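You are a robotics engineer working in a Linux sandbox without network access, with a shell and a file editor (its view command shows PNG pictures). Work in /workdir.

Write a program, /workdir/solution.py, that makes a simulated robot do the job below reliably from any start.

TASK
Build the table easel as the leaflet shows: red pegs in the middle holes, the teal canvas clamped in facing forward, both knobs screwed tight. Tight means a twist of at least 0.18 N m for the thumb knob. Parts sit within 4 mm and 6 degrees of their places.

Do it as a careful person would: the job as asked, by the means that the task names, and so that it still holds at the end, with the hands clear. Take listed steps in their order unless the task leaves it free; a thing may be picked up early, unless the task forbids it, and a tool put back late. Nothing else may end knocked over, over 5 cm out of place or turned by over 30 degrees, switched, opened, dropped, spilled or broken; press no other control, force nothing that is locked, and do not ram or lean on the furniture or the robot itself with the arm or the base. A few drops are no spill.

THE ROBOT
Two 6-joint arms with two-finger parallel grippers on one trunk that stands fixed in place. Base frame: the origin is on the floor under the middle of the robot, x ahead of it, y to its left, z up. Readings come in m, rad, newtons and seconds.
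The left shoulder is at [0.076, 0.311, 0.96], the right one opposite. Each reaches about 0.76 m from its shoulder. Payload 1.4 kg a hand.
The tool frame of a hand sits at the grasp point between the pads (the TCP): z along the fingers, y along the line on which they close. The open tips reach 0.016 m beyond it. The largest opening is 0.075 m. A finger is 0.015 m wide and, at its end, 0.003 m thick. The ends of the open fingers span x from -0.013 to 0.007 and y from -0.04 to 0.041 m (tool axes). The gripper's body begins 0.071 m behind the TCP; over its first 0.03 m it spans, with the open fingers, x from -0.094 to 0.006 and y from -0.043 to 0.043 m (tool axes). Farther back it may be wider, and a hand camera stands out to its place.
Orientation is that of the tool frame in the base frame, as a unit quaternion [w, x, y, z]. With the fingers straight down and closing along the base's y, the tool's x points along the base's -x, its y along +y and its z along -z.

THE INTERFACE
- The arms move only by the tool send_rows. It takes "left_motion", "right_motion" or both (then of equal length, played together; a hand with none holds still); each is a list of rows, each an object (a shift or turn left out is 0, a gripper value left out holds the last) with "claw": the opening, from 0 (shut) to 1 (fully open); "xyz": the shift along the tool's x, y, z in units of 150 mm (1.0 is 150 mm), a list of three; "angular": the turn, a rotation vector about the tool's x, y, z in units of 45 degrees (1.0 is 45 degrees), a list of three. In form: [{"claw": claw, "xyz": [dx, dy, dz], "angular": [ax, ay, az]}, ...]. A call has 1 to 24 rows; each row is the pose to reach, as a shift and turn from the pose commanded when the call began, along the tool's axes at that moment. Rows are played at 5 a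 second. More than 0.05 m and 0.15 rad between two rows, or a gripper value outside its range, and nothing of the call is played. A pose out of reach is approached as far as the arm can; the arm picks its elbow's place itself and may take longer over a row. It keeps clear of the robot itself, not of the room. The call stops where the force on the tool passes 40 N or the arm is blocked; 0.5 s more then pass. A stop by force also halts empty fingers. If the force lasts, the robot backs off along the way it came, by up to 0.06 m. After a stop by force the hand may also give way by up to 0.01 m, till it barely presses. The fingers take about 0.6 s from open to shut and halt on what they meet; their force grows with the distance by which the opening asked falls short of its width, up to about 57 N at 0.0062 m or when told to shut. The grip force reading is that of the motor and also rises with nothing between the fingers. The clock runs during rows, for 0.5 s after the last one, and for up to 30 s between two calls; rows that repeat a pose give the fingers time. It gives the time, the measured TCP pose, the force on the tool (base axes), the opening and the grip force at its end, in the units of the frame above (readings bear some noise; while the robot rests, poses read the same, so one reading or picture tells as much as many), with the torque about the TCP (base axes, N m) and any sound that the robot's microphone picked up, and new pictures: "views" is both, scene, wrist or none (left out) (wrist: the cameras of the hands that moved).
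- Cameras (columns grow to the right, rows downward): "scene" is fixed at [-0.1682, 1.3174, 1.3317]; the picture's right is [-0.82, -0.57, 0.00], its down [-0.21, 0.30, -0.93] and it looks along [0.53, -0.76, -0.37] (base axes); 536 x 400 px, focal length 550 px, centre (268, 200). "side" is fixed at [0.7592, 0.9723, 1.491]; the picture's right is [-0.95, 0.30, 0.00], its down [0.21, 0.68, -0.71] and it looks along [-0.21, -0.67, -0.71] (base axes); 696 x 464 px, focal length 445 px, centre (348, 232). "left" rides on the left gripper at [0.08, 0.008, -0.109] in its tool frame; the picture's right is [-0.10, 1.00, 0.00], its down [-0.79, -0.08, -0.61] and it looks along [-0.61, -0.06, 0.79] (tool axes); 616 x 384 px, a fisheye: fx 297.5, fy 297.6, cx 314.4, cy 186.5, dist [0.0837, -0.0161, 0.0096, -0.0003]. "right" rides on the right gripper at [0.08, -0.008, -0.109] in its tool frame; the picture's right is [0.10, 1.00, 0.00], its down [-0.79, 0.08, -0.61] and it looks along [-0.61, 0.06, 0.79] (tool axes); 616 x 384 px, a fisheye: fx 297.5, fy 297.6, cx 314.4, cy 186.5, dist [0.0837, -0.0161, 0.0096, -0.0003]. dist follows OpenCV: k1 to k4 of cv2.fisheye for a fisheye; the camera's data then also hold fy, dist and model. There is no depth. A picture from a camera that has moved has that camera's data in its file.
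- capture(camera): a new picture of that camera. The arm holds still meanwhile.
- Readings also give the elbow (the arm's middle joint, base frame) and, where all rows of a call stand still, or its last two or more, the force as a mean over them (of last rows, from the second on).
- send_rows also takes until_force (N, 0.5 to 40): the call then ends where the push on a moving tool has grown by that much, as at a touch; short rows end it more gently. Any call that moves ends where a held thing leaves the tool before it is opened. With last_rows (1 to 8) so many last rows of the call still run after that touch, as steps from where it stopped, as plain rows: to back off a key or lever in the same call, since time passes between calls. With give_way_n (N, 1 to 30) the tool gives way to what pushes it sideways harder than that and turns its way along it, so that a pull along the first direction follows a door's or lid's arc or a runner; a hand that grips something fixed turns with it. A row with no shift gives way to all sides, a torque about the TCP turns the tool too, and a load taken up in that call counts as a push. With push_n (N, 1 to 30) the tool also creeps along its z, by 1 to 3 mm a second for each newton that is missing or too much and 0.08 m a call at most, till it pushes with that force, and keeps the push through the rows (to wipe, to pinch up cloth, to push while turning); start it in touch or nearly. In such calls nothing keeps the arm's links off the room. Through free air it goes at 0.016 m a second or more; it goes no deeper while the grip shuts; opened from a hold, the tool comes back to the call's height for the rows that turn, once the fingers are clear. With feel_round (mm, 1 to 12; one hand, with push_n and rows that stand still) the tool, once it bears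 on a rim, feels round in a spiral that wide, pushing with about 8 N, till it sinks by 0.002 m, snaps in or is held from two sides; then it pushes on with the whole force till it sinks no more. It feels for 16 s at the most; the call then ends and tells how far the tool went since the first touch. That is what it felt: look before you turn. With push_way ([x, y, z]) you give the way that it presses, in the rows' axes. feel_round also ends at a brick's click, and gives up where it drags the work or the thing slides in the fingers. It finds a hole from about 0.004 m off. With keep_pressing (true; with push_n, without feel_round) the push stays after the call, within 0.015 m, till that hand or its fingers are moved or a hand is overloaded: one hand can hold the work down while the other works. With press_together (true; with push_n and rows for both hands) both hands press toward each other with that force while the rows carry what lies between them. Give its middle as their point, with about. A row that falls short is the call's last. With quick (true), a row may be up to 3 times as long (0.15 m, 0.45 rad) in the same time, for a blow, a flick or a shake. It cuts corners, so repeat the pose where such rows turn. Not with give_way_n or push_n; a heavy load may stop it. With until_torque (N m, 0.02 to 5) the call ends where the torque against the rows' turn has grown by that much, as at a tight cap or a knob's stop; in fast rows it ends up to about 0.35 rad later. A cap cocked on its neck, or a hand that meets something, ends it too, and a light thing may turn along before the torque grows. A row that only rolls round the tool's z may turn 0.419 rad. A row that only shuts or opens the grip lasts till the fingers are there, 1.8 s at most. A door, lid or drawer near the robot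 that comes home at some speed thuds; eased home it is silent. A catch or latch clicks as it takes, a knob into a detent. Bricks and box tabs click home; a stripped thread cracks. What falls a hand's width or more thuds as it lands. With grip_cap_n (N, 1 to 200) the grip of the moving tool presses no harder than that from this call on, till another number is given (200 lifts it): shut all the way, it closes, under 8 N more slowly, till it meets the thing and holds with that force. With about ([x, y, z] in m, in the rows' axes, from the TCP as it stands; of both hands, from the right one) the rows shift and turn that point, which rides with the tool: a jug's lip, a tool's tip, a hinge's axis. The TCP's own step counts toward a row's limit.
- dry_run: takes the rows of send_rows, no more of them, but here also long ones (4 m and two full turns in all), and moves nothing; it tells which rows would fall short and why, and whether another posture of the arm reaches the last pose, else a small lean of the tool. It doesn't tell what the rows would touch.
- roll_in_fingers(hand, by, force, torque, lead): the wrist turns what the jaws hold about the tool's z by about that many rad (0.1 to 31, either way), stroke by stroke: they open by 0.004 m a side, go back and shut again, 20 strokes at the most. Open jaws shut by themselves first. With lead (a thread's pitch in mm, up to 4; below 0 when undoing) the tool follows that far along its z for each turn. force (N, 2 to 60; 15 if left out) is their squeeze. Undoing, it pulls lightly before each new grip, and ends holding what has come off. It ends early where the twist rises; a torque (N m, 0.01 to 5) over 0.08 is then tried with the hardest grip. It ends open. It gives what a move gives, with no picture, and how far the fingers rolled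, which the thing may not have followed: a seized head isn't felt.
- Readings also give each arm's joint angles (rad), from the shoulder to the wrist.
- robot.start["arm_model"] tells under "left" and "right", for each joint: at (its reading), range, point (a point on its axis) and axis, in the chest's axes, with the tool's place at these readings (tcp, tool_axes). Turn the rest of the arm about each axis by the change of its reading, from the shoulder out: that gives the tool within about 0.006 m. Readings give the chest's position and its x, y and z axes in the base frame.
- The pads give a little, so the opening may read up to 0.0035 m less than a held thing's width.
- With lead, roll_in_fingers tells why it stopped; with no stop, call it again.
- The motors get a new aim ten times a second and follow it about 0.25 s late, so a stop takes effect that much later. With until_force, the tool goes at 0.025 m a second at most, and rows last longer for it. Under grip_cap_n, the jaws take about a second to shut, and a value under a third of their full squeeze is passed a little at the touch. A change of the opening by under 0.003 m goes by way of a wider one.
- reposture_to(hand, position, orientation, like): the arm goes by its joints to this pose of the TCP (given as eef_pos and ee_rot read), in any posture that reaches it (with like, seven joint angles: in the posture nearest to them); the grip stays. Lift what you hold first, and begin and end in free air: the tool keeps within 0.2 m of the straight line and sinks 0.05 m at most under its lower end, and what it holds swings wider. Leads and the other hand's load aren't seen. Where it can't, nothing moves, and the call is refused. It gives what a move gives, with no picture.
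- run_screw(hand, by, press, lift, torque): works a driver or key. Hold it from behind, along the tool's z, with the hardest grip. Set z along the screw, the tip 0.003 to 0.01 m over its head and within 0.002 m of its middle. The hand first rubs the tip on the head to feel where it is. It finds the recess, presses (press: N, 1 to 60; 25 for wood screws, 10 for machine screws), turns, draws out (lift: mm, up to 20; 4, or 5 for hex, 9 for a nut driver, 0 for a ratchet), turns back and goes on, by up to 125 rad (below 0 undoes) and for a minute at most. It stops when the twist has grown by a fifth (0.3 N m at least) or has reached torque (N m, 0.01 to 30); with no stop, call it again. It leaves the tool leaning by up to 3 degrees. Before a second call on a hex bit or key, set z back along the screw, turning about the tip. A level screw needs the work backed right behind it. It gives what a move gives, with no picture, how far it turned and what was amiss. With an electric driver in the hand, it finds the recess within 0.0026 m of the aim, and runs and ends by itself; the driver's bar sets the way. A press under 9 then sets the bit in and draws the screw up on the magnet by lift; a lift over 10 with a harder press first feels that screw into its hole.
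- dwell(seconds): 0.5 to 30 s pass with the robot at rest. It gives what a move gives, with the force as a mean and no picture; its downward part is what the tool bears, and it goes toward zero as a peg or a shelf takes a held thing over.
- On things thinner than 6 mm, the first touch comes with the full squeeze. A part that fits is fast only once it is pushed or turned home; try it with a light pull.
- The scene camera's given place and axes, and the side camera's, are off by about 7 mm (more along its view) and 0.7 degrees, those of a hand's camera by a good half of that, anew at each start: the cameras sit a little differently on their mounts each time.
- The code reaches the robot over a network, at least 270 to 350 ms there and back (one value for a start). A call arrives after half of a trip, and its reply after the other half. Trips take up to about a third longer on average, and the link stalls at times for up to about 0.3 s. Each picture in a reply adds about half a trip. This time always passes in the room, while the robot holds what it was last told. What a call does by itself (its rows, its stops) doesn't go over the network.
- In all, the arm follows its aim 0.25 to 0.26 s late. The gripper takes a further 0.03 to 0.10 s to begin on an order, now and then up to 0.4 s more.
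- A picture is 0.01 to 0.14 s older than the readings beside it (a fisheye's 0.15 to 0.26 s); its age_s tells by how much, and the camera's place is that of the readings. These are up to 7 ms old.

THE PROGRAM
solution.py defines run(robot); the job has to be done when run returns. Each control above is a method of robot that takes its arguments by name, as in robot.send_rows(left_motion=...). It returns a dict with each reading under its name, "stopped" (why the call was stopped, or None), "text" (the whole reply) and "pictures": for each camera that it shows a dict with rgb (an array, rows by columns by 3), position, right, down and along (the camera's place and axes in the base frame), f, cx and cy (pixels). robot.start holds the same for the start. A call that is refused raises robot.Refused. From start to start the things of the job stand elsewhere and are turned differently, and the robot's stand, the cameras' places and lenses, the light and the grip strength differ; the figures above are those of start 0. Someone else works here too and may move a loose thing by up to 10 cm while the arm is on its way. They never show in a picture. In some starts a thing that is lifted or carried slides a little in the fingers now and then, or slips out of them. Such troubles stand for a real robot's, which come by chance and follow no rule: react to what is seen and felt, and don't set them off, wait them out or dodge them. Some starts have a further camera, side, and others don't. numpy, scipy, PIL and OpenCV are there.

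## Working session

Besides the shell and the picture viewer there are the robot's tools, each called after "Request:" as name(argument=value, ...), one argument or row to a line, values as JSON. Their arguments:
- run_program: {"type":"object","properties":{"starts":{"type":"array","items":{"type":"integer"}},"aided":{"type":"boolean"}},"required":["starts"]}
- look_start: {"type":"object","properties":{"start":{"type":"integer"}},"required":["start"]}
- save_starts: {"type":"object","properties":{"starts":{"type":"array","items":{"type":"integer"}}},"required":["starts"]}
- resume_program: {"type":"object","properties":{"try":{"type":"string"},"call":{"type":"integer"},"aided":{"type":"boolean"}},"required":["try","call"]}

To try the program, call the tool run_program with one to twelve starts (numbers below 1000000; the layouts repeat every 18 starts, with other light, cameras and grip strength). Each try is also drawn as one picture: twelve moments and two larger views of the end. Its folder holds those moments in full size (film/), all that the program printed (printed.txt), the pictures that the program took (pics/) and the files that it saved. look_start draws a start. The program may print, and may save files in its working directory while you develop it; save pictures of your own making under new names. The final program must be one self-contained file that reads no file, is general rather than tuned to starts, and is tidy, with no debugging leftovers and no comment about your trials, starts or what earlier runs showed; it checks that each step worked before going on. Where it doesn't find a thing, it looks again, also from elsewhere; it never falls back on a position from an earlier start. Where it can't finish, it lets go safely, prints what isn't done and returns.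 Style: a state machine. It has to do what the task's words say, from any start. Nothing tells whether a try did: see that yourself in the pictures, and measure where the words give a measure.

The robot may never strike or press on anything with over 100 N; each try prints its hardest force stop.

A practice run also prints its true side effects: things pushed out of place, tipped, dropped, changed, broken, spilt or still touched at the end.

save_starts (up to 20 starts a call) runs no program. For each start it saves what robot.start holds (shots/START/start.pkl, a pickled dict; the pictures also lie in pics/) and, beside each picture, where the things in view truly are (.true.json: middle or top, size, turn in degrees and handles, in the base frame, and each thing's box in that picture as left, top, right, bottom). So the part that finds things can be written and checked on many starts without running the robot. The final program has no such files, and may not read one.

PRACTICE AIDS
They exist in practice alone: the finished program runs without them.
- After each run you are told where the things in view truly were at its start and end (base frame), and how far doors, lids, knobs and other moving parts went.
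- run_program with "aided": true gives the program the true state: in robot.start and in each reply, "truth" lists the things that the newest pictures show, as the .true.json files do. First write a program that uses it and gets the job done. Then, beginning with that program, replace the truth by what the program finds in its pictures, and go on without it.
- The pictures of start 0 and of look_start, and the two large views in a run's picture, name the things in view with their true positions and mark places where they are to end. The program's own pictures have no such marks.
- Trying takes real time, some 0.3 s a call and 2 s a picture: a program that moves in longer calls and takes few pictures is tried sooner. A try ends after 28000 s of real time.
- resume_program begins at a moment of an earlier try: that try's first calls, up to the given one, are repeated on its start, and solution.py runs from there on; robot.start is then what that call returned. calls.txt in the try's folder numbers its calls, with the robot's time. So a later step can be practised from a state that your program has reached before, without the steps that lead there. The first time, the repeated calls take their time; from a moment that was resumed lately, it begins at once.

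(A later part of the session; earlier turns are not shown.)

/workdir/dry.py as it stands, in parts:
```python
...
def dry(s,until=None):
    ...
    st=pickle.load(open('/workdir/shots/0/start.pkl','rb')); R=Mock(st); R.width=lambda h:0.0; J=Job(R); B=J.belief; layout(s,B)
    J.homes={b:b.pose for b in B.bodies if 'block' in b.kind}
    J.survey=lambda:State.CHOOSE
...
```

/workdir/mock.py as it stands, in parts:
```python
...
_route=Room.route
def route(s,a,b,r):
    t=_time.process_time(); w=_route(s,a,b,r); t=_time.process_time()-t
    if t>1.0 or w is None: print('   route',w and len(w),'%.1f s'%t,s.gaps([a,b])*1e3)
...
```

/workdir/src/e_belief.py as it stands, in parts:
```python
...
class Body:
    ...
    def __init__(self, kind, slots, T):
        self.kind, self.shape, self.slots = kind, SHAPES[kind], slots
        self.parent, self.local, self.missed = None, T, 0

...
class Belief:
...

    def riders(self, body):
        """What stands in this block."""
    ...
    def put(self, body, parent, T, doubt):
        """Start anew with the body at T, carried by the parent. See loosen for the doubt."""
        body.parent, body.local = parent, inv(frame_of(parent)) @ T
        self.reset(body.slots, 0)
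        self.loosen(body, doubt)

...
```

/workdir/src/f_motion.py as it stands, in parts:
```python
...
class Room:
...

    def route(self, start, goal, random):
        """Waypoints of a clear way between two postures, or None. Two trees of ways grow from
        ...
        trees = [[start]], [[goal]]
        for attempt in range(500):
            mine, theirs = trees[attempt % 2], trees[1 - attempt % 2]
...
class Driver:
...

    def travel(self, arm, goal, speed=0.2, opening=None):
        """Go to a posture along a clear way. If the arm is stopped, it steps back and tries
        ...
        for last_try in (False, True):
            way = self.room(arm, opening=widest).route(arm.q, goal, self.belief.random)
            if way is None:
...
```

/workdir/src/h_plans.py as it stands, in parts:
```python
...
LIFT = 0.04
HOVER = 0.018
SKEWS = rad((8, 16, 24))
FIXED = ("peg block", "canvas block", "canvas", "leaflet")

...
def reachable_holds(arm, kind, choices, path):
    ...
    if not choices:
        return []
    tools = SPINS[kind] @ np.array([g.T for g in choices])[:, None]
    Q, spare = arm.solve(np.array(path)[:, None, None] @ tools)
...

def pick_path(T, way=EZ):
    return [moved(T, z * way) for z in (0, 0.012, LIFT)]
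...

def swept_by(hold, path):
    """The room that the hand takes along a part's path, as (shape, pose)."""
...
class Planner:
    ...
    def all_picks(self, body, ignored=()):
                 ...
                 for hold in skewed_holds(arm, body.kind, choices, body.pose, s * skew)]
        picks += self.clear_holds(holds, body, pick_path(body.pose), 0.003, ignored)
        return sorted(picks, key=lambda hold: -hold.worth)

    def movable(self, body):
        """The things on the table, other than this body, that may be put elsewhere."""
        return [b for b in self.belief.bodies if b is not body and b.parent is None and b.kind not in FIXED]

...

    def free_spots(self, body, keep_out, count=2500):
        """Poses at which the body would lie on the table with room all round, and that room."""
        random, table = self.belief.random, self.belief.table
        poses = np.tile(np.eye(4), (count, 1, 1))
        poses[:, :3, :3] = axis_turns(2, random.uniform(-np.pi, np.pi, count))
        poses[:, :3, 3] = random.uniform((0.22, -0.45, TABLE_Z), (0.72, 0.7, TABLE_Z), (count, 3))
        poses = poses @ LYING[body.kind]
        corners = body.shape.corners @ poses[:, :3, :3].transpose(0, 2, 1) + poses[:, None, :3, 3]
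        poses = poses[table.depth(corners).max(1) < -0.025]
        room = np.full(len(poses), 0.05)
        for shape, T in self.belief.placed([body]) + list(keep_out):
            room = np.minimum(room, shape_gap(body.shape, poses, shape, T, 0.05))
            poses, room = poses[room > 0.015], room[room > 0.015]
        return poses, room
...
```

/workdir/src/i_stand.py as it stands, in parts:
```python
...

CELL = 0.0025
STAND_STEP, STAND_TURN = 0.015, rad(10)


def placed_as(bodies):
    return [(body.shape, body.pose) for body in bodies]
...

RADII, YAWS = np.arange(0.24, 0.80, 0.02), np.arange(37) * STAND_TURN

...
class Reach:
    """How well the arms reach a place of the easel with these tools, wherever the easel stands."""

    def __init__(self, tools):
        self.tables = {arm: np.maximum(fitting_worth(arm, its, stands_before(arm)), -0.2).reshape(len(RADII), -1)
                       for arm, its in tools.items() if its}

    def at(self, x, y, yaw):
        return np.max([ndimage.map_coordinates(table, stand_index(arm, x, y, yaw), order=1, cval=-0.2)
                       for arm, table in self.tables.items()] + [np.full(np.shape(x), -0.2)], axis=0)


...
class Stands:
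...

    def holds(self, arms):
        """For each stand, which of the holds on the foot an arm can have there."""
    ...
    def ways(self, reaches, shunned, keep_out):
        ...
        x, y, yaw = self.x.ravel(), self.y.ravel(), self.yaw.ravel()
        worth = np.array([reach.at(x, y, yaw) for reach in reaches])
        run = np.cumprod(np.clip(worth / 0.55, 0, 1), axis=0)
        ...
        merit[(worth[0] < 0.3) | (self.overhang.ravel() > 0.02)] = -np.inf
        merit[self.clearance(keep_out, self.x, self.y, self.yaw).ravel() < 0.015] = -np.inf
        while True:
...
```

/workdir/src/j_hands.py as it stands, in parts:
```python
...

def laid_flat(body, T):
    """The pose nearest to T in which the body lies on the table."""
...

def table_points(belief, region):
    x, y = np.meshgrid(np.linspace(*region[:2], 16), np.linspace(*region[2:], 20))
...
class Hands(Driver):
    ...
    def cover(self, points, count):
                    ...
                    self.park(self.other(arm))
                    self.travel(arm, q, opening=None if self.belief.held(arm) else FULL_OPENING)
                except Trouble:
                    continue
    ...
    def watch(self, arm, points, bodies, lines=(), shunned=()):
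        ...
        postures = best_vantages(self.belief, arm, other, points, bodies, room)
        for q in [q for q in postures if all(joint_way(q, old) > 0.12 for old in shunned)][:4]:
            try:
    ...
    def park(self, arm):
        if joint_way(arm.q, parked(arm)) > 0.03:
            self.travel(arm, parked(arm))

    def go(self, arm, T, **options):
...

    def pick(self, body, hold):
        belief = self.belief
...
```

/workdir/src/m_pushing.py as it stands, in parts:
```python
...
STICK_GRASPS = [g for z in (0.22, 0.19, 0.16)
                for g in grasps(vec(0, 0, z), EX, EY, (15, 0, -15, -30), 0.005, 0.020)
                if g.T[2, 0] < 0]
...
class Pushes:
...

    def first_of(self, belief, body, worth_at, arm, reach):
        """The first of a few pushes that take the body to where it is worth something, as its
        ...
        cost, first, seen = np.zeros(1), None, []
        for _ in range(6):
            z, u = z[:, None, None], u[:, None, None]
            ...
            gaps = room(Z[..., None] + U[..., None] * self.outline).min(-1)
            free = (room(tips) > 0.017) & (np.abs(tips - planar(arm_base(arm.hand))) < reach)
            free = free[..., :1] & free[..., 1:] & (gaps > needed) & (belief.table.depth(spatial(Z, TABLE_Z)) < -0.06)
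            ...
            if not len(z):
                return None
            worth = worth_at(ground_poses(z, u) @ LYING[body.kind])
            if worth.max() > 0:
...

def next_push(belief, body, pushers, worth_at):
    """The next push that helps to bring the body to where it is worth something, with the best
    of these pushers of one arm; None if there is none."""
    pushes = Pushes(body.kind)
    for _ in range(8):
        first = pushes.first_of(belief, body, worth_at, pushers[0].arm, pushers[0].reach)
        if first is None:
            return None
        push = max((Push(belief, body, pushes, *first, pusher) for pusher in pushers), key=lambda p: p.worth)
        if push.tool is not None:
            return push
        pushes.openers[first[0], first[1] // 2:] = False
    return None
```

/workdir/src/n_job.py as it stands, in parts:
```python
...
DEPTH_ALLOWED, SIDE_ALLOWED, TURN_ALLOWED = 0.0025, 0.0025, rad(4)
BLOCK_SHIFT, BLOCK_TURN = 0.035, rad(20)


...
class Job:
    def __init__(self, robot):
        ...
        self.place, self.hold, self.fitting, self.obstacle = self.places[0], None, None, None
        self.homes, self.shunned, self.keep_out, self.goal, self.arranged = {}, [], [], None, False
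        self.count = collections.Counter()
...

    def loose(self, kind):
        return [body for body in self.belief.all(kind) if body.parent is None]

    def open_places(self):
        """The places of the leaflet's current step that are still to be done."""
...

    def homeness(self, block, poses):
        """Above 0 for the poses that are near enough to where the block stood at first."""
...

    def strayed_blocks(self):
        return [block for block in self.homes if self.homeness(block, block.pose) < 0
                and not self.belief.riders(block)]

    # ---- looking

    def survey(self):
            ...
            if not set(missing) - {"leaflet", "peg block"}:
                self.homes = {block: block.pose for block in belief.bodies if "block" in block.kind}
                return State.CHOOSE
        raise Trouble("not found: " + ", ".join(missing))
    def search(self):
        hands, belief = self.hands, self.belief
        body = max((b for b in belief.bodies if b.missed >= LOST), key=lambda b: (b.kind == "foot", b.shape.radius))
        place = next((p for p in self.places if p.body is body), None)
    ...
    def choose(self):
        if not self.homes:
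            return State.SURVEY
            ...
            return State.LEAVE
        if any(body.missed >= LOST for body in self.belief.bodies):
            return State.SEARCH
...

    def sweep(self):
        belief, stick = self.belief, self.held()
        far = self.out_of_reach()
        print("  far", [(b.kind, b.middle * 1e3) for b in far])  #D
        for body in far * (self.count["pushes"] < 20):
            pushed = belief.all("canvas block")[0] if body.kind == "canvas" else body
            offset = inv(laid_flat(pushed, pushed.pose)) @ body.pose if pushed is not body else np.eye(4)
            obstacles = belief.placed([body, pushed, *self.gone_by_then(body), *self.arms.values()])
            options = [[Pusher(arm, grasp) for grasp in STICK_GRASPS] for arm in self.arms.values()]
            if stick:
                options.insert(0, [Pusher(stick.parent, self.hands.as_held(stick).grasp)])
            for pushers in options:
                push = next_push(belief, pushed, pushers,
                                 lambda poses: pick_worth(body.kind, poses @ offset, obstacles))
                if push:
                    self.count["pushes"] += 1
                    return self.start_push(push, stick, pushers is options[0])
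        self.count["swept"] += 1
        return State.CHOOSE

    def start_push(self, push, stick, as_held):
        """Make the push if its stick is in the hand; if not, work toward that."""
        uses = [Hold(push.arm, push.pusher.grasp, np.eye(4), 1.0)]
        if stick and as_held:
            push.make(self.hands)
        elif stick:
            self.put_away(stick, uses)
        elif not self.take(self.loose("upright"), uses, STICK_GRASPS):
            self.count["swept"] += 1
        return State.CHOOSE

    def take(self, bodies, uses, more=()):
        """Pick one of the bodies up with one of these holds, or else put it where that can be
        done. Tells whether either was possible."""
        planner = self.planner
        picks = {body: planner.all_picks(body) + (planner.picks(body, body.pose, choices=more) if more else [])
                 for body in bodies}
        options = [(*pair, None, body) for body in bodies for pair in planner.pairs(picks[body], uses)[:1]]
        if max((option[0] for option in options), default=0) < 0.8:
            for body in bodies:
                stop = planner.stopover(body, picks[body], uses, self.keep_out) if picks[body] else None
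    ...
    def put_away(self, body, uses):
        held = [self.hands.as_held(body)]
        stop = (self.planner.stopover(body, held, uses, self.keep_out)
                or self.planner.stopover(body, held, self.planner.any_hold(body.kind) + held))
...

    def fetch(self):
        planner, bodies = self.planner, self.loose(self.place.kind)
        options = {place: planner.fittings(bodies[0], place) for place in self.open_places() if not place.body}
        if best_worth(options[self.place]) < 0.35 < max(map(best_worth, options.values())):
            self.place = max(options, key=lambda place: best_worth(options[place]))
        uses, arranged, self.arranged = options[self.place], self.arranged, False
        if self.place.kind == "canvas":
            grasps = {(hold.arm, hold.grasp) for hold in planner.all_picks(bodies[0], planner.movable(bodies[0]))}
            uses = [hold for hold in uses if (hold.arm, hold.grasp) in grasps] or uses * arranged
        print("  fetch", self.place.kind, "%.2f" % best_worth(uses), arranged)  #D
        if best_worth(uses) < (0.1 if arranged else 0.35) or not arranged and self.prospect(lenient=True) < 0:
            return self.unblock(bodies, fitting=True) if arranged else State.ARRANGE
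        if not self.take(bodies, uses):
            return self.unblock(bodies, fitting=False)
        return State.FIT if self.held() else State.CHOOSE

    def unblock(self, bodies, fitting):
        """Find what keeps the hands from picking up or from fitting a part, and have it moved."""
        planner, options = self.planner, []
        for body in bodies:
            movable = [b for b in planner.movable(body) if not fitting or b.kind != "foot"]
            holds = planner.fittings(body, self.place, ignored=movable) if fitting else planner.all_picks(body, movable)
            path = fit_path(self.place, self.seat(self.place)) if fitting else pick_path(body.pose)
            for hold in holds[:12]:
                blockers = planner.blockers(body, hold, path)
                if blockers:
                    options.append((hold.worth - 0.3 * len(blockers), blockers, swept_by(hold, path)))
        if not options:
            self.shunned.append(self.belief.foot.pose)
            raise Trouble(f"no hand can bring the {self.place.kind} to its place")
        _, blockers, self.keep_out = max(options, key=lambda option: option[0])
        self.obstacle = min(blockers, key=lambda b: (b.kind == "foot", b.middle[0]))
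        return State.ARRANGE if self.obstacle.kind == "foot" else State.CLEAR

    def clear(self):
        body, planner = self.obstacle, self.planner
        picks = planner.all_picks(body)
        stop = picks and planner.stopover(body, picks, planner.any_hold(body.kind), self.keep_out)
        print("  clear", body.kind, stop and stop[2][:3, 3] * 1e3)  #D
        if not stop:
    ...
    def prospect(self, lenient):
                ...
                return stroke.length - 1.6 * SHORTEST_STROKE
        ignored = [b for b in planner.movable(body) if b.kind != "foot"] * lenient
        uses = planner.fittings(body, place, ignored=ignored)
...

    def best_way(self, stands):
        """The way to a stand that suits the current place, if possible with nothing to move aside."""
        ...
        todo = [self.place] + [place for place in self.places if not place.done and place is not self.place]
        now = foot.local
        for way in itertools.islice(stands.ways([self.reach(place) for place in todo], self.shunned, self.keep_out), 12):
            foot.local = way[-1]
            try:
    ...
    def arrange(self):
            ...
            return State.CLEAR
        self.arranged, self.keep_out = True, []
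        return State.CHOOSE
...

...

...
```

```bash
cd /workdir; cat > tmp/ed2.py <<'E'
from ed import sub
import re
sub('src/i_stand.py','''    """How well the arms reach a place of the easel with these tools, wherever the easel stands."""

    def __init__(self, tools):
''','''    """How well each arm reaches a place of the easel with its tools, wherever the easel stands.
    An arm's zone is the room that has to stay free for picking the part up."""

    def __init__(self, tools, zones):
        self.zones = zones
''','''    def at(self, x, y, yaw):
        return np.max([ndimage.map_coordinates(table, stand_index(arm, x, y, yaw), order=1, cval=-0.2)
                       for arm, table in self.tables.items()] + [np.full(np.shape(x), -0.2)], axis=0)
''','''    def at(self, stands):
        worth = np.full(stands.x.shape, -0.2)
        for arm, table in self.tables.items():
            index = stand_index(arm, stands.x, stands.y, stands.yaw)
            blocked = stands.touching(self.zones[arm]) if self.zones.get(arm) else 0
            worth = np.maximum(worth, ndimage.map_coordinates(table, index, order=1, cval=-0.2) - 0.5 * blocked)
        return worth.ravel()
''','''    def holds(self, arms):''','''    def touching(self, placed):
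        """At which stands the easel comes near these placed shapes."""
        return self.clearance(placed, self.x, self.y, self.yaw) < 0.012

    def holds(self, arms):''','reach.at(x, y, yaw)','reach.at(self)',
'merit[self.clearance(keep_out, self.x, self.y, self.yaw).ravel() < 0.015]','merit[self.touching(keep_out).ravel()]')
sub('src/h_plans.py','def free_spots(self, body, keep_out, count=2500):','def free_spots(self, body, keep_out):',
'''        random, table = self.belief.random, self.belief.table
''','''        random, table, count = self.belief.random, self.belief.table, int(2000 + 1e5 * body.shape.radius)
''','''        poses = poses @ LYING[body.kind]
''','''        poses[:count // 10] = body.last_rest @ inv(LYING[body.kind]) @ np.array(
            [flat(*random.normal(0, 0.01, 2), 0, random.normal(0, 0.1)) for _ in range(count // 10)])
        poses[:, 2, 3] = TABLE_Z
        poses = poses @ LYING[body.kind]
''','''        room = np.full(len(poses), 0.05)
        for shape''','''        grid = clearance_map(self.belief.placed([body, *self.belief.arms.values()]))
        points = body.shape.probes[::5] @ poses[:, :3, :3].transpose(0, 2, 1) + poses[:, None, :3, 3]
        poses = poses[clearance_at(grid, points[..., 0], points[..., 1]).min(1) > 0.01][:1500]
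        room = np.full(len(poses), 0.05)
        for shape''','poses, room = poses[room > 0.015], room[room > 0.015]','poses, room = poses[room > 0.012], room[room > 0.012]')
s=open('/workdir/src/i_stand.py').read()
a=s.index('def placed_as'); b=s.index('RADII, YAWS')
blk=s[a:b]; s=s[:a]+s[b:]; s=s.replace('CELL = 0.0025\n','').replace('rad(10)\n\n\nRADII','rad(10)\nRADII'); open('/workdir/src/i_stand.py','w').write(s)
sub('src/h_plans.py','def swept_by(',blk+'def swept_by(','HOVER = 0.018\n','HOVER = 0.018\nCELL = 0.0025\n')
s=open('/workdir/src/j_hands.py').read()
a=s.index('def laid_flat'); b=s.index('def table_points')
blk=s[a:b]; open('/workdir/src/j_hands.py','w').write(s[:a]+s[b:])
sub('src/h_plans.py','def pick_path(',blk+'def pick_path(','body.last_rest @ inv','laid_flat(body, body.last_rest) @ inv')
sub('src/e_belief.py','self.parent, self.local, self.missed = None, T, 0','self.parent, self.local, self.last_rest, self.missed = None, T, T, 0',
'''        body.parent, body.local = parent, inv(frame_of(parent)) @ T
''','''        body.parent, body.local = parent, inv(frame_of(parent)) @ T
        body.last_rest = T if parent is None else body.last_rest
''')
sub('src/m_pushing.py','(15, 0, -15, -30)','(30, 15, 0, -15, -30)',
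'''def next_push(belief, body, pushers, worth_at):
    """The next push that helps to bring the body to where it is worth something, with the best
    of these pushers of one arm; None if there is none."""''','''def next_push(belief, body, pushers, worth_at, most=6):
    """The next of up to so many pushes that bring the body to where it is worth something, once
    for each of these pushers of one arm that can make it."""''',
'pushers[0].arm, pushers[0].reach)\n        if first is None:\n            return None','pushers[0], most)\n        if first is None:\n            break',
'''        push = max((Push(belief, body, pushes, *first, pusher) for pusher in pushers), key=lambda p: p.worth)
        if push.tool is not None:
            return push
''','''        options = [Push(belief, body, pushes, *first, pusher) for pusher in pushers]
        if any(push.worth > 0 for push in options):
            return [push for push in options if push.worth > 0]
''','''= False
    return None''','''= False
    return []''','worth_at, arm, reach):','worth_at, pusher, most):','for _ in range(6):','for _ in range(most):','planar(arm_base(arm.hand))) < reach','planar(arm_base(pusher.arm.hand))) < pusher.reach')
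s=open('/workdir/src/n_job.py').read()
a=s.index('    def sweep(self):'); b=s.index('    def pick(self, body, hold):')
s=s[:a]+'''    def sweep(self):
        stick, far = self.held(), self.out_of_reach()
        print("  far", [(b.kind, b.middle * 1e3) for b in far])  #D
        sets = [[Pusher(arm, grasp) for grasp in STICK_GRASPS] for arm in self.arms.values()]
        held = [Pusher(stick.parent, self.hands.as_held(stick).grasp)] if stick else None
        for pushers, lenient in ([(held, False), (held, True)] * bool(stick)
                                 + [(pushers, lenient) for lenient in (False, True) for pushers in sets]):
            for body in far * (self.count["pushes"] < 20):
                pushes = self.freeing_push(body, pushers, lenient)
                if pushes:
                    self.count["pushes"] += 1
                    uses = sorted((Hold(push.arm, push.pusher.grasp, np.eye(4), push.worth + 0.3) for push in pushes),
                                  key=lambda hold: -hold.worth)
                    if pushers is held:
                        pushes[0].make(self.hands)
                    elif stick:
                        self.put_away(stick, uses)
                    elif not self.take(self.loose("upright"), uses, STICK_GRASPS):
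                        continue
                    return State.CHOOSE
        self.count["swept"] += 1
        return State.CHOOSE

    def freeing_push(self, body, pushers, lenient):
        """A push toward where the body can be picked up; if lenient, once other parts are gone."""
        belief = self.belief
        pushed = belief.all("canvas block")[0] if body.kind == "canvas" else body
        offset = inv(pushed.pose) @ body.pose
        gone = [b for b in self.gone_by_then(body) if lenient or b.kind in ("canvas", "upright", "ledge")]
        obstacles = belief.placed([body, pushed, *gone, *self.arms.values()])
        return next_push(belief, pushed, pushers, lambda poses: pick_worth(body.kind, poses @ offset, obstacles),
                         6 if lenient else 3)

    def take(self, bodies, uses, more=()):
        """Pick one of the bodies up with one of these holds, or else put it where that can be
        done. Tells whether either was possible."""
        planner = self.planner
        picks = {body: planner.all_picks(body) + (planner.picks(body, body.pose, choices=more) if more else [])
                 for body in bodies}
        options = [(*pair, None, body) for body in bodies for pair in planner.pairs(picks[body], uses)[:1]]
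        if max((option[0] for option in options), default=0) < 0.8:
            for body in bodies:
                stop = picks[body] and not self.direct(body.kind) and planner.stopover(body, picks[body], uses)
                if stop:
                    options.append((stop[0] - 0.2 - 0.3 * self.count["stops", body], *stop[1:], body))
        if not options:
            return False
        worth, hold, spot, body = max(options, key=lambda option: option[0])
        print("  take", body.kind, "%.2f" % worth, hold.arm.hand, (GRASPS[body.kind] + list(more)).index(hold.grasp), "skew %.0f" % np.degrees(hold.skew), "" if spot is None else spot[:3, 3] * 1e3)  #D
        self.pick(body, hold)
        if spot is not None:
            self.count["stops", body] += 1
            self.hands.set_down(body, spot)
        return True

    def direct(self, kind):
        """Whether such a part should go to the easel without being set down on the way. The canvas
        should, as it could topple; each dead end calls for the other way."""
        return (self.count["dead ends", kind] + (kind == "canvas")) % 2 == 1

'''+s[b:]
a=s.index('    def fetch(self):'); b=s.index('    def clear(self):')
s=s[:a]+'''    def fetch(self):
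        planner, bodies = self.planner, self.loose(self.place.kind)
        options = {place: planner.fittings(bodies[0], place) for place in self.open_places() if not place.body}
        if best_worth(options[self.place]) < 0.35 < max(map(best_worth, options.values())):
            self.place = max(options, key=lambda place: best_worth(options[place]))
        uses, arranged, self.arranged = options[self.place], self.arranged, False
        print("  fetch", self.place.kind, "%.2f" % best_worth(uses), arranged)  #D
        if not arranged and self.prospect(lenient=True) < 0:
            return State.ARRANGE
        if best_worth(uses) > 0.2 and self.take(bodies, uses):
            return State.FIT if self.held() else State.CHOOSE
        return self.unblock(bodies)

    def unblock(self, bodies):
        """Find what keeps the hands from picking up or from fitting a part, and have it moved."""
        planner, options = self.planner, []
        for body in bodies:
            picks = planner.all_picks(body, planner.movable(body))
            uses = planner.fittings(body, self.place, ignored=self.loose_parts(body))
            paths = pick_path(body.pose), fit_path(self.place, self.seat(self.place))
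            ways = [(worth, pick, next(use for use in uses if (use.arm, use.grasp) == (pick.arm, pick.grasp)))
                    for worth, pick in planner.pairs(picks, uses)[:8]]
            if not self.direct(body.kind):
                ways += [(min(pick.worth, use.worth) - 0.2, pick, use) for pick in picks[:4] for use in uses[:2]]
            for worth, *holds in ways:
                blockers = [b for hold, path in zip(holds, paths) for b in planner.blockers(body, hold, path)
                            if b.kind != "foot" or path is paths[0]]
                if blockers:
                    zones = [swept_by(hold, path) for hold, path in zip(holds, paths)]
                    options.append((worth - 0.3 * len(blockers), blockers, zones))
        if not options:
            self.count["dead ends", self.place.kind] += 1
            raise Trouble(f"no hand can bring the {self.place.kind} to its place")
        _, blockers, zones = max(options, key=lambda option: option[0])
        self.obstacle, self.goal = min(blockers, key=lambda b: (b.kind != "foot", b.middle[0])), None
        self.keep_out = zones[0] + zones[1] * (self.obstacle.kind != "foot")
        return State.ARRANGE if self.obstacle.kind == "foot" else State.CLEAR

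'''+s[b:]
a=s.index('        ignored = [b for b in planner.movable(body) if b.kind != "foot"] * lenient'); b=s.index('    def best_way')
s=s[:a]+'''        ignored = self.loose_parts(body) * lenient
        uses = planner.fittings(body, place, ignored=ignored)
        if self.direct(place.kind):
            return max([worth for body in self.loose(place.kind)
                        for worth, _ in planner.pairs(planner.all_picks(body, ignored), uses)] + [0]) - 0.35
        return best_worth(uses) - 0.35

    def reach(self, place, body):
        """How the stand of the easel suits this place, and the picking up of this body for it."""
        tools = fitting_tools(place, self.places[:self.places.index(place)])
        tools, zones = {arm: tools for arm in self.arms.values()}, {}
        picks = self.planner.all_picks(body, self.planner.movable(body)) if body else []
        for arm in tools if picks else []:
            if self.direct(place.kind):
                mine = [pick for pick in picks if pick.arm is arm and any(pick.grasp is t[0] for t in tools[arm])]
                tools[arm] = [tool for tool in tools[arm] if any(pick.grasp is tool[0] for pick in mine)]
                zones[arm] = mine and swept_by(mine[0], pick_path(body.pose))
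            elif norm((body.middle - arm_base(picks[0].arm.hand))[:2]) > 0.58:
                zones[arm] = swept_by(picks[0], pick_path(body.pose))
        return Reach(tools, zones)

'''+s[b:]
open('/workdir/src/n_job.py','w').write(s)
sub('src/n_job.py','''        now = foot.local
        for way in itertools.islice(stands.ways([self.reach(place) for place in todo], self.shunned, self.keep_out), 12):
''','''        now, loose = foot.local, {kind: iter(sorted(self.loose(kind), key=lambda b: b.middle[0])) for kind in GRASPS}
        reaches = [self.reach(place, None if place.body else next(loose[place.kind], None)) for place in todo]
        keep_out, self.keep_out = self.keep_out * (self.obstacle is foot), []
        for way in itertools.islice(stands.ways(reaches, self.shunned, keep_out), 12):
''','''    def open_places(self):''','''    def loose_parts(self, without):
        return [body for body in self.planner.movable(without) if body.kind != "foot"]

    def open_places(self):''','self.arranged, self.keep_out = True, []','self.arranged = True',
'''        self.fitting.install()
        self.keep_out = []
''','''        self.fitting.install()
''','self.planner.stopover(body, held, uses, self.keep_out)','self.planner.stopover(body, held, uses)',
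'''            push = next_push(self.belief, block, [Pusher(arm)], lambda poses: self.homeness(block, poses) - 0.3)
            if push:
                push.make(self.hands)
                break
''','''            for push in next_push(self.belief, block, [Pusher(arm)], lambda poses: self.homeness(block, poses) - 0.3):
                push.make(self.hands)
                return State.CHOOSE
''','''            fitting.back_out(HOVER)
        for arm in self.arms.values():
            if not belief.held(arm) and arm.opening < 0.004:
                hands.jaws_to(arm, 0.02)
            if hands.room(arm).gaps(arm.q)[0] < 0.012:
                hands.withdraw(arm)
        return State.CHOOSE
''','''            fitting.back_out(HOVER)
        for arm in self.arms.values():
            if hands.room(arm).gaps(arm.q)[0] < 0.012:
                if not belief.held(arm):
                    hands.jaws_to(arm, opening_for(arm.opening, 0.005))
                hands.withdraw(arm)
        if fitting and fitting.body is self.held():
            self.count["retries", body] += 1
            if self.count["retries", body] % (4 if body.kind == "canvas" else 2):
                return State.FIT
        return State.CHOOSE
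''','if any(body.missed >= LOST for body in self.belief.bodies):','if self.lost():',
'body = max((b for b in belief.bodies if b.missed >= LOST), key','body = max(self.lost(), key',
'''    def loose(self, kind):''','''    def lost(self):
        return [body for body in self.belief.bodies
                if body.missed >= LOST and body.kind != "leaflet" and body is not self.held()]

    def loose(self, kind):''')
E
PYTHONPATH=. python3 tmp/ed2.py; export OMP_NUM_THREADS=1 OPENBLAS_NUM_THREADS=1; (timeout 560 python3 dry.py 0 2 7 &  timeout 560 python3 dry.py 13 11 14; wait) 2>&1 | tail -30
```

```text
0 cpu 172 robot 1243 push 3 slide 5 clear 0 take 16 troubles 1 Not done: canvas block back in its place
13 cpu 192 robot 1210 push 4 slide 2 clear 0 take 18 troubles 1 The easel is built.
2 cpu 114 robot 1181 push 4 slide 2 clear 1 take 16 troubles 0 The easel is built.
7 cpu 122 robot 1121 push 1 slide 2 clear 0 take 17 troubles 0 Not done: canvas block back in its place
11 cpu 271 robot 1162 push 1 slide 2 clear 0 take 17 troubles 1 Not done: canvas block back in its place
```

```bash
cd /workdir; for s in 0 7 11; do echo "#### $s"; ./f.sh tmp/dry$s.txt | grep -v "== FIT\|== FETCH\|route . [0-4]\.\|easel at\|fetch .* False" | cut -c1-150; done
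```

```text
#### 0
== SURVEY upright 0 call 2 t 7 cpu 2
== SWEEP upright 0 call 2 t 7 cpu 2
  far [('peg', array([ 740.0,   46.0,  747.0])), ('knob', array([ 742.0,  -78.0,  750.0]))]
   plan knob 1 [4 8] to 697 -156 180 worth 0.41
  take upright 1.01 left 59 skew 0 [ 385.3  400.6  747.0]
== SWEEP upright 0 call 13 t 38 cpu 12
  far [('peg', array([ 740.0,   46.0,  747.0])), ('knob', array([ 742.0,  -78.0,  750.0]))]
   plan knob 1 [4 8] to 697 -156 180 worth 0.41
  take upright 1.38 left 56 skew 0 
== SWEEP upright 0 call 18 t 50 cpu 16
  far [('peg', array([ 740.0,   46.0,  747.0])), ('knob', array([ 742.0,  -78.0,  750.0]))]
   plan knob 1 [4 8] to 697 -156 180 worth 0.41
  push knob left [  -5.0   -8.7    0.0] 90 [ 742.0  -78.0  750.0] []
  pushed [ 697.0 -155.9  750.0] off [   0.0    0.0    0.0    0.0    0.0    0.0] [] [  -0.0   -0.0   -0.0    0.0    0.0    0.0]
== SWEEP upright 0 call 28 t 87 cpu 20
  far [('peg', array([ 740.0,   46.0,  747.0]))]
   plan peg 2 [0 5] to 682 195 112 worth 0.53
  push peg left [  -3.7    9.3    0.0] 60 [ 740.0   46.0  747.0] []
  pushed [ 717.5  101.6  747.0] off [   0.0    0.0    0.0    0.0    0.0    0.0] [] [  -0.0   -0.0   -0.0    0.0    0.0    0.0]
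== SWEEP upright 0 call 39 t 123 cpu 23
  far [('peg', array([ 717.5,  101.6,  747.0]))]
   plan peg 1 [0 9] to 682 195 112 worth 0.53
  push peg left [  -3.7    9.3    0.0] 100 [ 717.5  101.6  747.0] []
  pushed [ 680.1  194.3  747.0] off [   0.0    0.0    0.0    0.0    0.0    0.0] [] [  -0.0   -0.0   -0.0    0.0    0.0    0.0]
== SWEEP upright 0 call 51 t 162 cpu 26
  far []
== PUT_DOWN upright 0 call 51 t 162 cpu 28
  take upright 1.34 left 15 skew 0 
  take upright 1.28 left 31 skew 0 
  take peg 0.85 right 8 skew 0 [ 443.6 -229.1  747.0]
  take peg 1.09 left 34 skew 0 
== ARRANGE peg 3 call 123 t 371 cpu 54
   way 12 [ 528.0  341.0] 16 2 []
  slide left 32 11 of 12
  slide left 9 2 of 2
  fetch peg 0.73 True
  take peg 0.81 left 15 skew 0 [ 374.6  218.6  747.0]
  take peg 1.01 left 9 skew 0 
   route 4 5.5 s [  22.9    4.6]
Trouble while trying to pick up the next part: no hand can bring the ledge to its place
   at unblock:289 < fetch:268
== RECOVER ledge 4 call 181 t 519 cpu 99
== ARRANGE ledge 4 call 183 t 523 cpu 100
   way 17 [ 467.6  175.8] 176 2 []
  slide left 49 14 of 17
  slide left 20 4 of 4
  fetch ledge 0.89 True
  take ledge 1.13 left 110 skew 0 
  take canvas 0.92 right 18 skew -24 
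== TIDY clamp 6 call 261 t 743 cpu 133
== TIDY clamp 6 call 261 t 743 cpu 133
== TIDY clamp 6 call 261 t 743 cpu 133
== TIDY clamp 6 call 261 t 743 cpu 133
== TIDY clamp 6 call 261 t 743 cpu 133
== TIDY clamp 6 call 261 t 743 cpu 134
== TIDY clamp 6 call 261 t 743 cpu 134
== TIDY clamp 6 call 261 t 743 cpu 134
  take clamp 1.32 left 40 skew 0 
  take rail 1.37 left 15 skew 0 
  take knob 1.32 right 11 skew 0 
== TIGHTEN knob 8 call 322 t 919 cpu 146
  stroke left [ 138.0  252.0   52.0]
  take knob 1.35 right 9 skew 0 
== TIGHTEN knob 9 call 358 t 1026 cpu 151
  stroke left [ 144.0  258.0   45.0]
  take cup 1.08 left 5 skew 0 
== ARRANGE cup 10 call 392 t 1120 cpu 157
   way 9 [ 498.1  235.7] 95 2 []
  slide left 20 9 of 9
  fetch cup 0.74 True
  take cup 1.08 right 9 skew 0 
== INSPECT cup 10 call 426 t 1211 cpu 170
== LEAVE cup 10 call 432 t 1235 cpu 174
Not done: canvas block back in its place
#### 7
== SURVEY upright 0 call 2 t 7 cpu 288
== SWEEP upright 0 call 2 t 7 cpu 288
  far [('canvas', array([ 767.0,  116.0,  797.0]))]
   plan canvas block 1 [11  7] to 724 132 -128 worth 0.54
  take upright 1.42 left 54 skew 0 
== SWEEP upright 0 call 7 t 21 cpu 290
  far [('canvas', array([ 767.0,  116.0,  797.0]))]
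   plan canvas block 1 [11  7] to 724 132 -128 worth 0.54
  push canvas block left [  -9.8    2.1    0.0] 80 [ 767.0  116.0  753.0] []
  pushed [ 723.7  132.4  753.0] off [   0.0    0.0    0.0    0.0    0.0    0.0] [] [  -0.0   -0.0   -0.0    0.0    0.0    0.0]
== SWEEP upright 0 call 16 t 52 cpu 293
  far []
== PUT_DOWN upright 0 call 16 t 52 cpu 295
  take upright 1.32 left 15 skew 0 
  take upright 1.34 left 19 skew 0 
  take peg 0.88 right 9 skew 0 [ 446.7 -214.1  747.0]
  take peg 1.08 left 34 skew 0 
  take peg 0.64 right 24 skew 0 [ 515.6 -216.0  747.0]
  take peg 1.06 right 34 skew 0 
== ARRANGE ledge 4 call 113 t 338 cpu 325
   way 16 [ 491.0  261.0] 122 2 []
  slide left 52 11 of 16
  slide left 20 6 of 6
  fetch ledge 0.84 True
  take ledge 0.49 left 101 skew 0 [ 504.9  527.4  740.0]
  take ledge 1.15 left 110 skew 0 
  take canvas 0.89 left 14 skew -16 
== TIDY clamp 6 call 209 t 602 cpu 360
== TIDY clamp 6 call 209 t 602 cpu 360
== TIDY clamp 6 call 209 t 602 cpu 360
== TIDY clamp 6 call 209 t 602 cpu 360
== TIDY clamp 6 call 209 t 602 cpu 360
== TIDY clamp 6 call 209 t 602 cpu 360
== TIDY clamp 6 call 209 t 602 cpu 360
== TIDY clamp 6 call 209 t 602 cpu 360
  take clamp 1.04 left 63 skew 0 [ 429.8  502.9  740.0]
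  take clamp 1.24 left 60 skew 0 
  take rail 1.34 left 4 skew 0 
  take knob 1.38 left 7 skew 0 
   route 3 6.1 s [   8.5   30.0]
== TIGHTEN knob 8 call 287 t 833 cpu 379
  stroke left [  72.0  204.0   35.0]
  take knob 1.36 left 7 skew 0 
== TIGHTEN knob 9 call 323 t 939 cpu 389
  stroke left [  60.0  198.0   15.0]
  take cup 1.05 right 9 skew 0 
  take cup 1.06 left 7 skew 0 
== INSPECT cup 11 call 372 t 1084 cpu 403
== LEAVE cup 11 call 379 t 1112 cpu 410
Not done: canvas block back in its place
#### 11
== SURVEY upright 0 call 2 t 7 cpu 194
== SWEEP upright 0 call 2 t 7 cpu 194
  far [('rail', array([ 718.0,  -50.0,  746.0]))]
   plan rail 2 [11  5] to 656 -152 -107 worth 0.13
  take upright 1.07 left 60 skew 0 [ 365.2  138.3  747.0]
== SWEEP upright 0 call 13 t 37 cpu 204
  far [('rail', array([ 718.0,  -50.0,  746.0]))]
   plan rail 2 [11  5] to 656 -152 -107 worth 0.13
  take upright 1.32 left 56 skew 0 
== SWEEP upright 0 call 18 t 49 cpu 207
  far [('rail', array([ 718.0,  -50.0,  746.0]))]
   plan rail 2 [11  5] to 656 -152 -107 worth 0.13
  push rail left [  -9.8   -1.7    0.0] 60 [ 718.0  -50.0  746.0] []
  pushed [ 684.8  -55.8  746.0] off [   0.0    0.0    0.0    0.0    0.0    0.0] [] [   0.0   -0.0   -0.0    0.0    0.0    0.0]
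== SWEEP upright 0 call 28 t 84 cpu 212
  far []
== PUT_DOWN upright 0 call 28 t 84 cpu 214
  take upright 0.84 left 0 skew 0 
  take upright 1.03 left 17 skew 0 
  take peg 1.04 left 35 skew 0 
   route 4 5.2 s [  21.9   19.3]
  take peg 0.80 right 20 skew 0 [ 337.1  152.6  747.0]
  take peg 1.04 left 9 skew 0 
  take ledge 1.20 left 110 skew 0 
== ARRANGE canvas 5 call 150 t 457 cpu 240
   way 12 [ 462.0  271.0] 76 2 []
  slide left 20 10 of 12
  slide right 9 3 of 3
  fetch canvas 0.81 True
  take canvas 0.46 left 29 skew 24 
   route 4 43.6 s [  30.0   30.0]
== TIDY clamp 6 call 201 t 595 cpu 316
   plan canvas block 3 [9 3] to 629 10 -82 worth 0.31
   plan canvas block 5 [9 0] to 634 1 -92 worth 0.20
   plan canvas block 6 [7 6] to 630 30 -78 worth 0.08
== TIDY clamp 6 call 201 t 595 cpu 320
   plan canvas block 3 [9 3] to 646 13 -87 worth 0.02
   plan canvas block 4 [9 0] to 646 13 -87 worth 0.02
== TIDY clamp 6 call 201 t 595 cpu 322
   plan canvas block 3 [9 3] to 629 10 -82 worth 0.31
== TIDY clamp 6 call 201 t 595 cpu 323
   plan canvas block 3 [9 3] to 629 10 -82 worth 0.31
   plan canvas block 4 [9 0] to 629 10 -82 worth 0.31
== TIDY clamp 6 call 201 t 595 cpu 325
   plan canvas block 3 [9 3] to 629 10 -82 worth 0.31
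   plan canvas block 4 [9 0] to 629 10 -82 worth 0.31
   plan canvas block 6 [8 6] to 631 32 -78 worth 0.11
   route None 50.7 s [  27.9   30.0]
Trouble while trying to push a block back to where it stood: no clear way for the right arm
   at travel:277 < park:90 < go:101 < make:180 < tidy:421
== RECOVER clamp 6 call 201 t 595 cpu 378
== TIDY clamp 6 call 201 t 595 cpu 378
   plan canvas block 3 [9 3] to 629 10 -82 worth 0.31
   plan canvas block 4 [9 0] to 629 10 -82 worth 0.31
== TIDY clamp 6 call 201 t 595 cpu 381
   plan canvas block 3 [9 3] to 646 13 -87 worth 0.02
   plan canvas block 4 [9 0] to 612 8 -77 worth 0.07
== TIDY clamp 6 call 201 t 595 cpu 384
   plan canvas block 3 [9 3] to 646 13 -87 worth 0.02
   plan canvas block 4 [9 0] to 612 8 -77 worth 0.07
  take clamp 0.82 left 24 skew 0 [ 516.5  522.3  740.0]
   route 4 12.4 s [  27.9   30.0]
  take clamp 1.02 left 103 skew 0 
  take rail 0.44 right 38 skew -16 [ 504.4   -8.3  740.0]
  take rail 1.07 left 7 skew 0 
  take knob 1.29 left 9 skew 0 
== TIGHTEN knob 8 call 290 t 858 cpu 416
  stroke left [   6.0  168.0   15.0]
  take knob 1.33 left 9 skew 0 
== TIGHTEN knob 9 call 328 t 969 cpu 423
  stroke left [ 354.0  510.0   15.0]
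  take cup 1.08 right 7 skew 0 
  take cup 0.96 left 9 skew 0 
   route 4 7.8 s [  29.5   20.9]
   route 4 8.3 s [  30.0   24.5]
== INSPECT cup 11 call 380 t 1129 cpu 453
   route 4 5.2 s [  23.1   30.0]
== LEAVE cup 11 call 386 t 1154 cpu 461
Not done: canvas block back in its place
```

```bash
cd /workdir; export OMP_NUM_THREADS=1 OPENBLAS_NUM_THREADS=1; cat > t17.py <<'E'
exec(open('sv.py').read())
np.set_printoptions(precision=2,suppress=True,linewidth=200)
places=sum(leaflet_steps(),[]); ft=fitting_tools(places[5],places[:5]); ok={t[0] for t in ft}
print([ (GRASPS['canvas'].index(g)) for g in GRASPS['canvas'] if g in ok])
for s in (7,14,0,11):
    B=layout(s,blank()); P=Planner(B); c=B.all('canvas')[0]; H=B.all('canvas block')[0].pose; print(s,c.middle,np.degrees(yaw_of(c.pose)))
    off_=inv(H)@c.pose
    for d in (0,0.015,0.03,0.04):
        row=[]
        for a in (-26,-20,-13,-6,0,6,13,20,26):
            best=(-1,'')
            for ang in (rad(np.arange(120,241,30)) if d else [0]):
                T=moved(H@turn(EZ,rad(a)),d*vec(np.cos(ang),np.sin(ang),0))@off_
                K=[h for h in P.picks(c,T,ignored=P.movable(c)+B.all('canvas block')) if h.grasp in ok]
                if K: best=max(best,(K[0].worth,K[0].arm.hand[0]+str(GRASPS['canvas'].index(K[0].grasp))))
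            row.append('%5.2f %-4s'%best)
        print('  %2.0f'%(d*1e3),' '.join(row))
E
python3 t17.py
```

```text
[12, 13, 14, 15, 16, 17, 18, 19, 20, 21, 22, 23, 24, 25, 26, 27, 28, 29, 30, 31, 32, 35, 36, 39, 40, 43]
7 [0.77 0.12 0.8 ] -101.999999999898
   0 -1.00      -1.00      -1.00      -1.00      -1.00      -1.00      -1.00      -1.00      -1.00     
  15  0.89 r14  -1.00      -1.00      -1.00      -1.00      -1.00      -1.00      -1.00      -1.00     
  30  0.97 r14   0.90 r14  -1.00      -1.00      -1.00      -1.00      -1.00      -1.00      -1.00     
  40  0.98 r14   0.96 r14  -1.00      -1.00      -1.00      -1.00      -1.00      -1.00      -1.00     
14 [0.76 0.11 0.8 ] -102.999999999897
   0  0.86 r14  -1.00      -1.00      -1.00      -1.00      -1.00      -1.00      -1.00      -1.00     
  15  0.97 r14   0.88 r14  -1.00      -1.00      -1.00      -1.00      -1.00      -1.00      -1.00     
  30  0.98 r14   0.97 r14   0.69 r14  -1.00      -1.00      -1.00      -1.00      -1.00      -1.00     
  40  0.98 r14   0.98 r14   0.93 r14  -1.00      -1.00      -1.00      -1.00      -1.00      -1.00     
0 [ 0.67 -0.02  0.8 ] -89.99999999990999
   0  0.96 r18   0.94 r18   0.69 r18  -1.00      -1.00      -1.00       0.93 l13   0.95 l13   0.97 l13 
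  15  0.96 r14   0.95 r18   0.92 r18   0.61 r14  -1.00       0.88 l13   0.93 l13   0.96 l13   0.97 l13 
  30  0.96 r14   0.95 r18   0.93 r18   0.83 r14  -1.00       0.90 l13   0.94 l13   0.96 l13   0.97 l13 
  40  0.97 r14   0.95 r18   0.94 r18   0.83 r18  -1.00       0.91 l13   0.94 l13   0.96 l13   0.97 l13 
11 [0.62 0.01 0.8 ] -89.99999999990999
   0  0.96 r18   0.95 r18   0.94 r18   0.88 r18  -1.00       0.87 l17   0.93 l17   0.95 l17   0.96 l13 
  15  0.96 r18   0.95 r18   0.94 r18   0.92 r18   0.83 r14   0.91 l17   0.94 l17   0.95 l13   0.96 l13 
  30  0.97 r14   0.96 r18   0.94 r18   0.93 r18   0.85 r18   0.92 l17   0.94 l17   0.95 l13   0.97 l13 
  40  0.97 r14   0.96 r18   0.95 r18   0.93 r18   0.90 r18   0.92 l17   0.94 l17   0.96 l13   0.97 l13 
```

```bash
cd /workdir; cat > tmp/ed3.py <<'E'
from ed import sub
sub('src/e_belief.py','self.parent, self.local, self.last_rest, self.missed = None, T, T, 0','self.parent, self.local, self.missed = None, T, 0\n        self.home = self.last_rest = T',
'''    def riders(self, body):''','''    def block_under(self, body):
        return next((block for block in self.bodies if body in self.riders(block)), None)

    def riders(self, body):''')
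sub('src/h_plans.py','''def swept_by(''','''def homeness(block, poses):
    """Above 0 for the poses that are near enough to where a block stood at first."""
    E = inv(block.home) @ poses
    return np.minimum(1 - np.linalg.norm(E[..., :2, 3], axis=-1) / BLOCK_SHIFT,
                      1 - np.arcsin(np.minimum(np.abs(E[..., 1, 0]), 1)) / BLOCK_TURN)


def swept_by(''','CELL = 0.0025\n','CELL = 0.0025\nBLOCK_SHIFT, BLOCK_TURN = 0.043, rad(26)\n',
'''        picks += self.clear_holds(holds, body, pick_path(body.pose), 0.003, ignored)
''','''        picks += self.clear_holds(holds, body, pick_path(body.pose), 0.003, ignored)
        block = self.belief.block_under(body)
        for pick in picks if block else []:
            turned_along = body.pose @ pick.T @ inv(body.pose @ pick.grasp.T) @ block.pose
            pick.worth -= np.clip(0.25 - homeness(block, turned_along), 0, 0.3)
''')
sub('src/j_hands.py','''        belief = self.belief
        blocks = [block for block in belief.all("canvas block") if body in belief.riders(block)]
        offsets = [inv(body.pose) @ block.pose for block in blocks]
        self.grip(body, hold)
        for block, offset in zip(blocks, offsets):
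            belief.put(block, None, laid_flat(block, body.pose @ offset), ON_TABLE * vec(2, 2, 1, 1, 1, 3))
''','''        """Grip a body and lift it. The canvas takes its block along as it turns into the jaws."""
        block = self.belief.block_under(body) if body.kind == "canvas" else None
        offset = block and inv(body.pose) @ block.pose
        self.grip(body, hold)
        if block:
            self.belief.put(block, None, laid_flat(block, body.pose @ offset), ON_TABLE * vec(2, 2, 1, 1, 1, 3))
''','self.travel(arm, q, opening=None if self.belief.held(arm) else FULL_OPENING)\n                return True','self.travel(arm, q, opening=None if self.belief.held(arm) else FULL_OPENING, patience=40)\n                return True',
'''                    self.travel(arm, q, opening=None if self.belief.held(arm) else FULL_OPENING)
''','''                    self.travel(arm, q, opening=None if self.belief.held(arm) else FULL_OPENING, patience=60)
''','for old in shunned)][:4]:','for old in shunned)][:6]:',
'''        if joint_way(arm.q, parked(arm)) > 0.03:
            self.travel(arm, parked(arm))
''','''        """Take the arm out to its side; if the other arm is in the way, that one goes first."""
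        if joint_way(arm.q, parked(arm)) < 0.03:
            return
        try:
            self.travel(arm, parked(arm), patience=120)
        except Trouble:
            self.travel(self.other(arm), parked(self.other(arm)))
            self.travel(arm, parked(arm))
''')
sub('src/f_motion.py','def route(self, start, goal, random):','def route(self, start, goal, random, patience):','range(500)','range(patience)',
'speed=0.2, opening=None):','speed=0.2, opening=None, patience=400):','goal, self.belief.random)','goal, self.belief.random, patience)')
sub('mock.py','def route(s,a,b,r):','def route(s,a,b,r,p):','_route(s,a,b,r)','_route(s,a,b,r,p)')
s=open('/workdir/src/n_job.py').read()
a=s.index('    def homeness('); b=s.index('    # ---- looking')
s=s[:a]+'''    def strayed_blocks(self):
        return [block for block in self.belief.bodies if "block" in block.kind
                and homeness(block, block.pose) < 0 and not self.belief.riders(block)]

'''+s[b:]
open('/workdir/src/n_job.py','w').write(s)
sub('src/n_job.py','BLOCK_SHIFT, BLOCK_TURN = 0.035, rad(20)\n','',
'self.homes, self.shunned, self.keep_out, self.goal, self.arranged = {}, [], [], None, False','self.shunned, self.keep_out, self.goal, self.arranged = [], [], None, False',
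'''                self.homes = {block: block.pose for block in belief.bodies if "block" in block.kind}
''','''                for body in belief.bodies:
                    body.home = body.pose
                self.count["surveyed"] += 1
''','if not self.homes:','if not self.count["surveyed"]:','lambda poses: self.homeness(block, poses) - 0.3','lambda poses: homeness(block, poses) - 0.1',
'''        return next_push(belief, pushed, pushers, lambda poses: pick_worth(body.kind, poses @ offset, obstacles),
                         6 if lenient else 3)
''','''
        def worth_at(poses):
            worth = pick_worth(body.kind, poses @ offset, obstacles)
            return worth if pushed is body else np.where(worth > 0, 2 + worth + 2 * homeness(pushed, poses), -1)

        return next_push(belief, pushed, pushers, worth_at, 6 if lenient else 3)
''')
sub('dry.py',"J.homes={b:b.pose for b in B.bodies if 'block' in b.kind}","J.count['surveyed']=1")
E
PYTHONPATH=. python3 tmp/ed3.py; export OMP_NUM_THREADS=1 OPENBLAS_NUM_THREADS=1; (timeout 570 python3 dry.py 7 9 10 3 &  timeout 570 python3 dry.py 14 11 4 5; wait) 2>&1 | tail -30; grep -h "plan\|take canvas" tmp/dry7.txt tmp/dry14.txt
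```

```text
7 cpu 109 robot 1093 push 1 slide 2 clear 0 take 18 troubles 0 The easel is built.
14 cpu 132 robot 1044 push 2 slide 2 clear 0 take 15 troubles 0 Not done: canvas block back in its place
11 cpu 193 robot 1182 push 1 slide 2 clear 0 take 17 troubles 0 The easel is built.
9 cpu 367 robot 959 push 2 slide 3 clear 0 take 14 troubles 9 Not done: knob, cup, cup
   plan canvas block 1 [11  5] to 734 130 -122 worth 2.67
   plan canvas block 1 [11  5] to 734 130 -122 worth 2.67
  take canvas 0.95 right 14 skew 0 
   plan canvas block 1 [11  7] to 713 130 -129 worth 2.28
   plan canvas block 1 [11  7] to 713 130 -129 worth 2.28
  take canvas 0.98 right 14 skew 0 
   plan canvas block 1 [1 6] to 749 110 -106 worth 0.71
   plan canvas block 1 [2 6] to 763 99 -113 worth 0.53
   plan canvas block 1 [1 2] to 730 122 -120 worth 0.25
   plan canvas block 2 [2 0] to 752 110 -108 worth 0.72
   plan canvas block 2 [1 0] to 751 112 -107 worth 0.76
   plan canvas block 2 [6 0] to 755 118 -106 worth 0.77
   plan canvas block 1 [1 6] to 755 118 -106 worth 0.77
   plan canvas block 1 [2 5] to 763 111 -115 worth 0.43
   plan canvas block 1 [1 2] to 736 130 -120 worth 0.25
   plan canvas block 1 [1 0] to 725 135 -126 worth 0.01
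   plan canvas block 2 [2 0] to 759 118 -108 worth 0.72
   plan canvas block 2 [3 0] to 763 111 -106 worth 0.74
   plan canvas block 2 [4 0] to 760 110 -109 worth 0.68
   plan canvas block 2 [5 0] to 762 107 -106 worth 0.71
   plan canvas block 1 [1 6] to 755 118 -106 worth 0.77
   plan canvas block 1 [2 5] to 763 111 -115 worth 0.43
   plan canvas block 1 [1 2] to 736 130 -120 worth 0.25
   plan canvas block 1 [1 0] to 725 135 -126 worth 0.01
   plan canvas block 2 [2 0] to 759 118 -108 worth 0.72
   plan canvas block 2 [3 0] to 763 111 -106 worth 0.74
   plan canvas block 2 [4 0] to 760 110 -109 worth 0.68
   plan canvas block 2 [5 0] to 762 107 -106 worth 0.71
   plan canvas block 1 [1 6] to 755 118 -106 worth 0.77
   plan canvas block 1 [2 5] to 763 111 -115 worth 0.43
   plan canvas block 1 [1 2] to 736 130 -120 worth 0.25
   plan canvas block 1 [1 0] to 725 135 -126 worth 0.01
   plan canvas block 2 [2 0] to 759 118 -108 worth 0.72
   plan canvas block 2 [3 0] to 763 111 -106 worth 0.74
   plan canvas block 2 [4 0] to 760 110 -109 worth 0.68
   plan canvas block 2 [5 0] to 762 107 -106 worth 0.71
   plan canvas block 1 [1 6] to 755 118 -106 worth 0.77
   plan canvas block 1 [2 5] to 763 111 -115 worth 0.43
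   plan canvas block 1 [1 2] to 736 130 -120 worth 0.25
   plan canvas block 1 [1 0] to 725 135 -126 worth 0.01
   plan canvas block 2 [2 0] to 759 118 -108 worth 0.72
   plan canvas block 2 [3 0] to 763 111 -106 worth 0.74
   plan canvas block 2 [4 0] to 760 110 -109 worth 0.68
   plan canvas block 2 [5 0] to 762 107 -106 worth 0.71
   plan canvas block 1 [1 6] to 755 118 -106 worth 0.77
   plan canvas block 1 [2 5] to 763 111 -115 worth 0.43
   plan canvas block 1 [1 2] to 736 130 -120 worth 0.25
   plan canvas block 1 [1 0] to 725 135 -126 worth 0.01
   plan canvas block 2 [2 0] to 759 118 -108 worth 0.72
   plan canvas block 2 [3 0] to 763 111 -106 worth 0.74
   plan canvas block 2 [4 0] to 760 110 -109 worth 0.68
   plan canvas block 2 [5 0] to 762 107 -106 worth 0.71
   plan canvas block 1 [1 6] to 755 118 -106 worth 0.77
   plan canvas block 1 [2 5] to 763 111 -115 worth 0.43
   plan canvas block 1 [1 2] to 736 130 -120 worth 0.25
   plan canvas block 1 [1 0] to 725 135 -126 worth 0.01
   plan canvas block 2 [2 0] to 759 118 -108 worth 0.72
   plan canvas block 2 [3 0] to 763 111 -106 worth 0.74
   plan canvas block 2 [4 0] to 760 110 -109 worth 0.68
   plan canvas block 2 [5 0] to 762 107 -106 worth 0.71
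   plan canvas block 1 [1 6] to 755 118 -106 worth 0.77
   plan canvas block 1 [2 5] to 763 111 -115 worth 0.43
   plan canvas block 1 [1 2] to 736 130 -120 worth 0.25
   plan canvas block 1 [1 0] to 725 135 -126 worth 0.01
   plan canvas block 2 [2 0] to 759 118 -108 worth 0.72
   plan canvas block 2 [3 0] to 763 111 -106 worth 0.74
   plan canvas block 2 [4 0] to 760 110 -109 worth 0.68
   plan canvas block 2 [5 0] to 762 107 -106 worth 0.71
```

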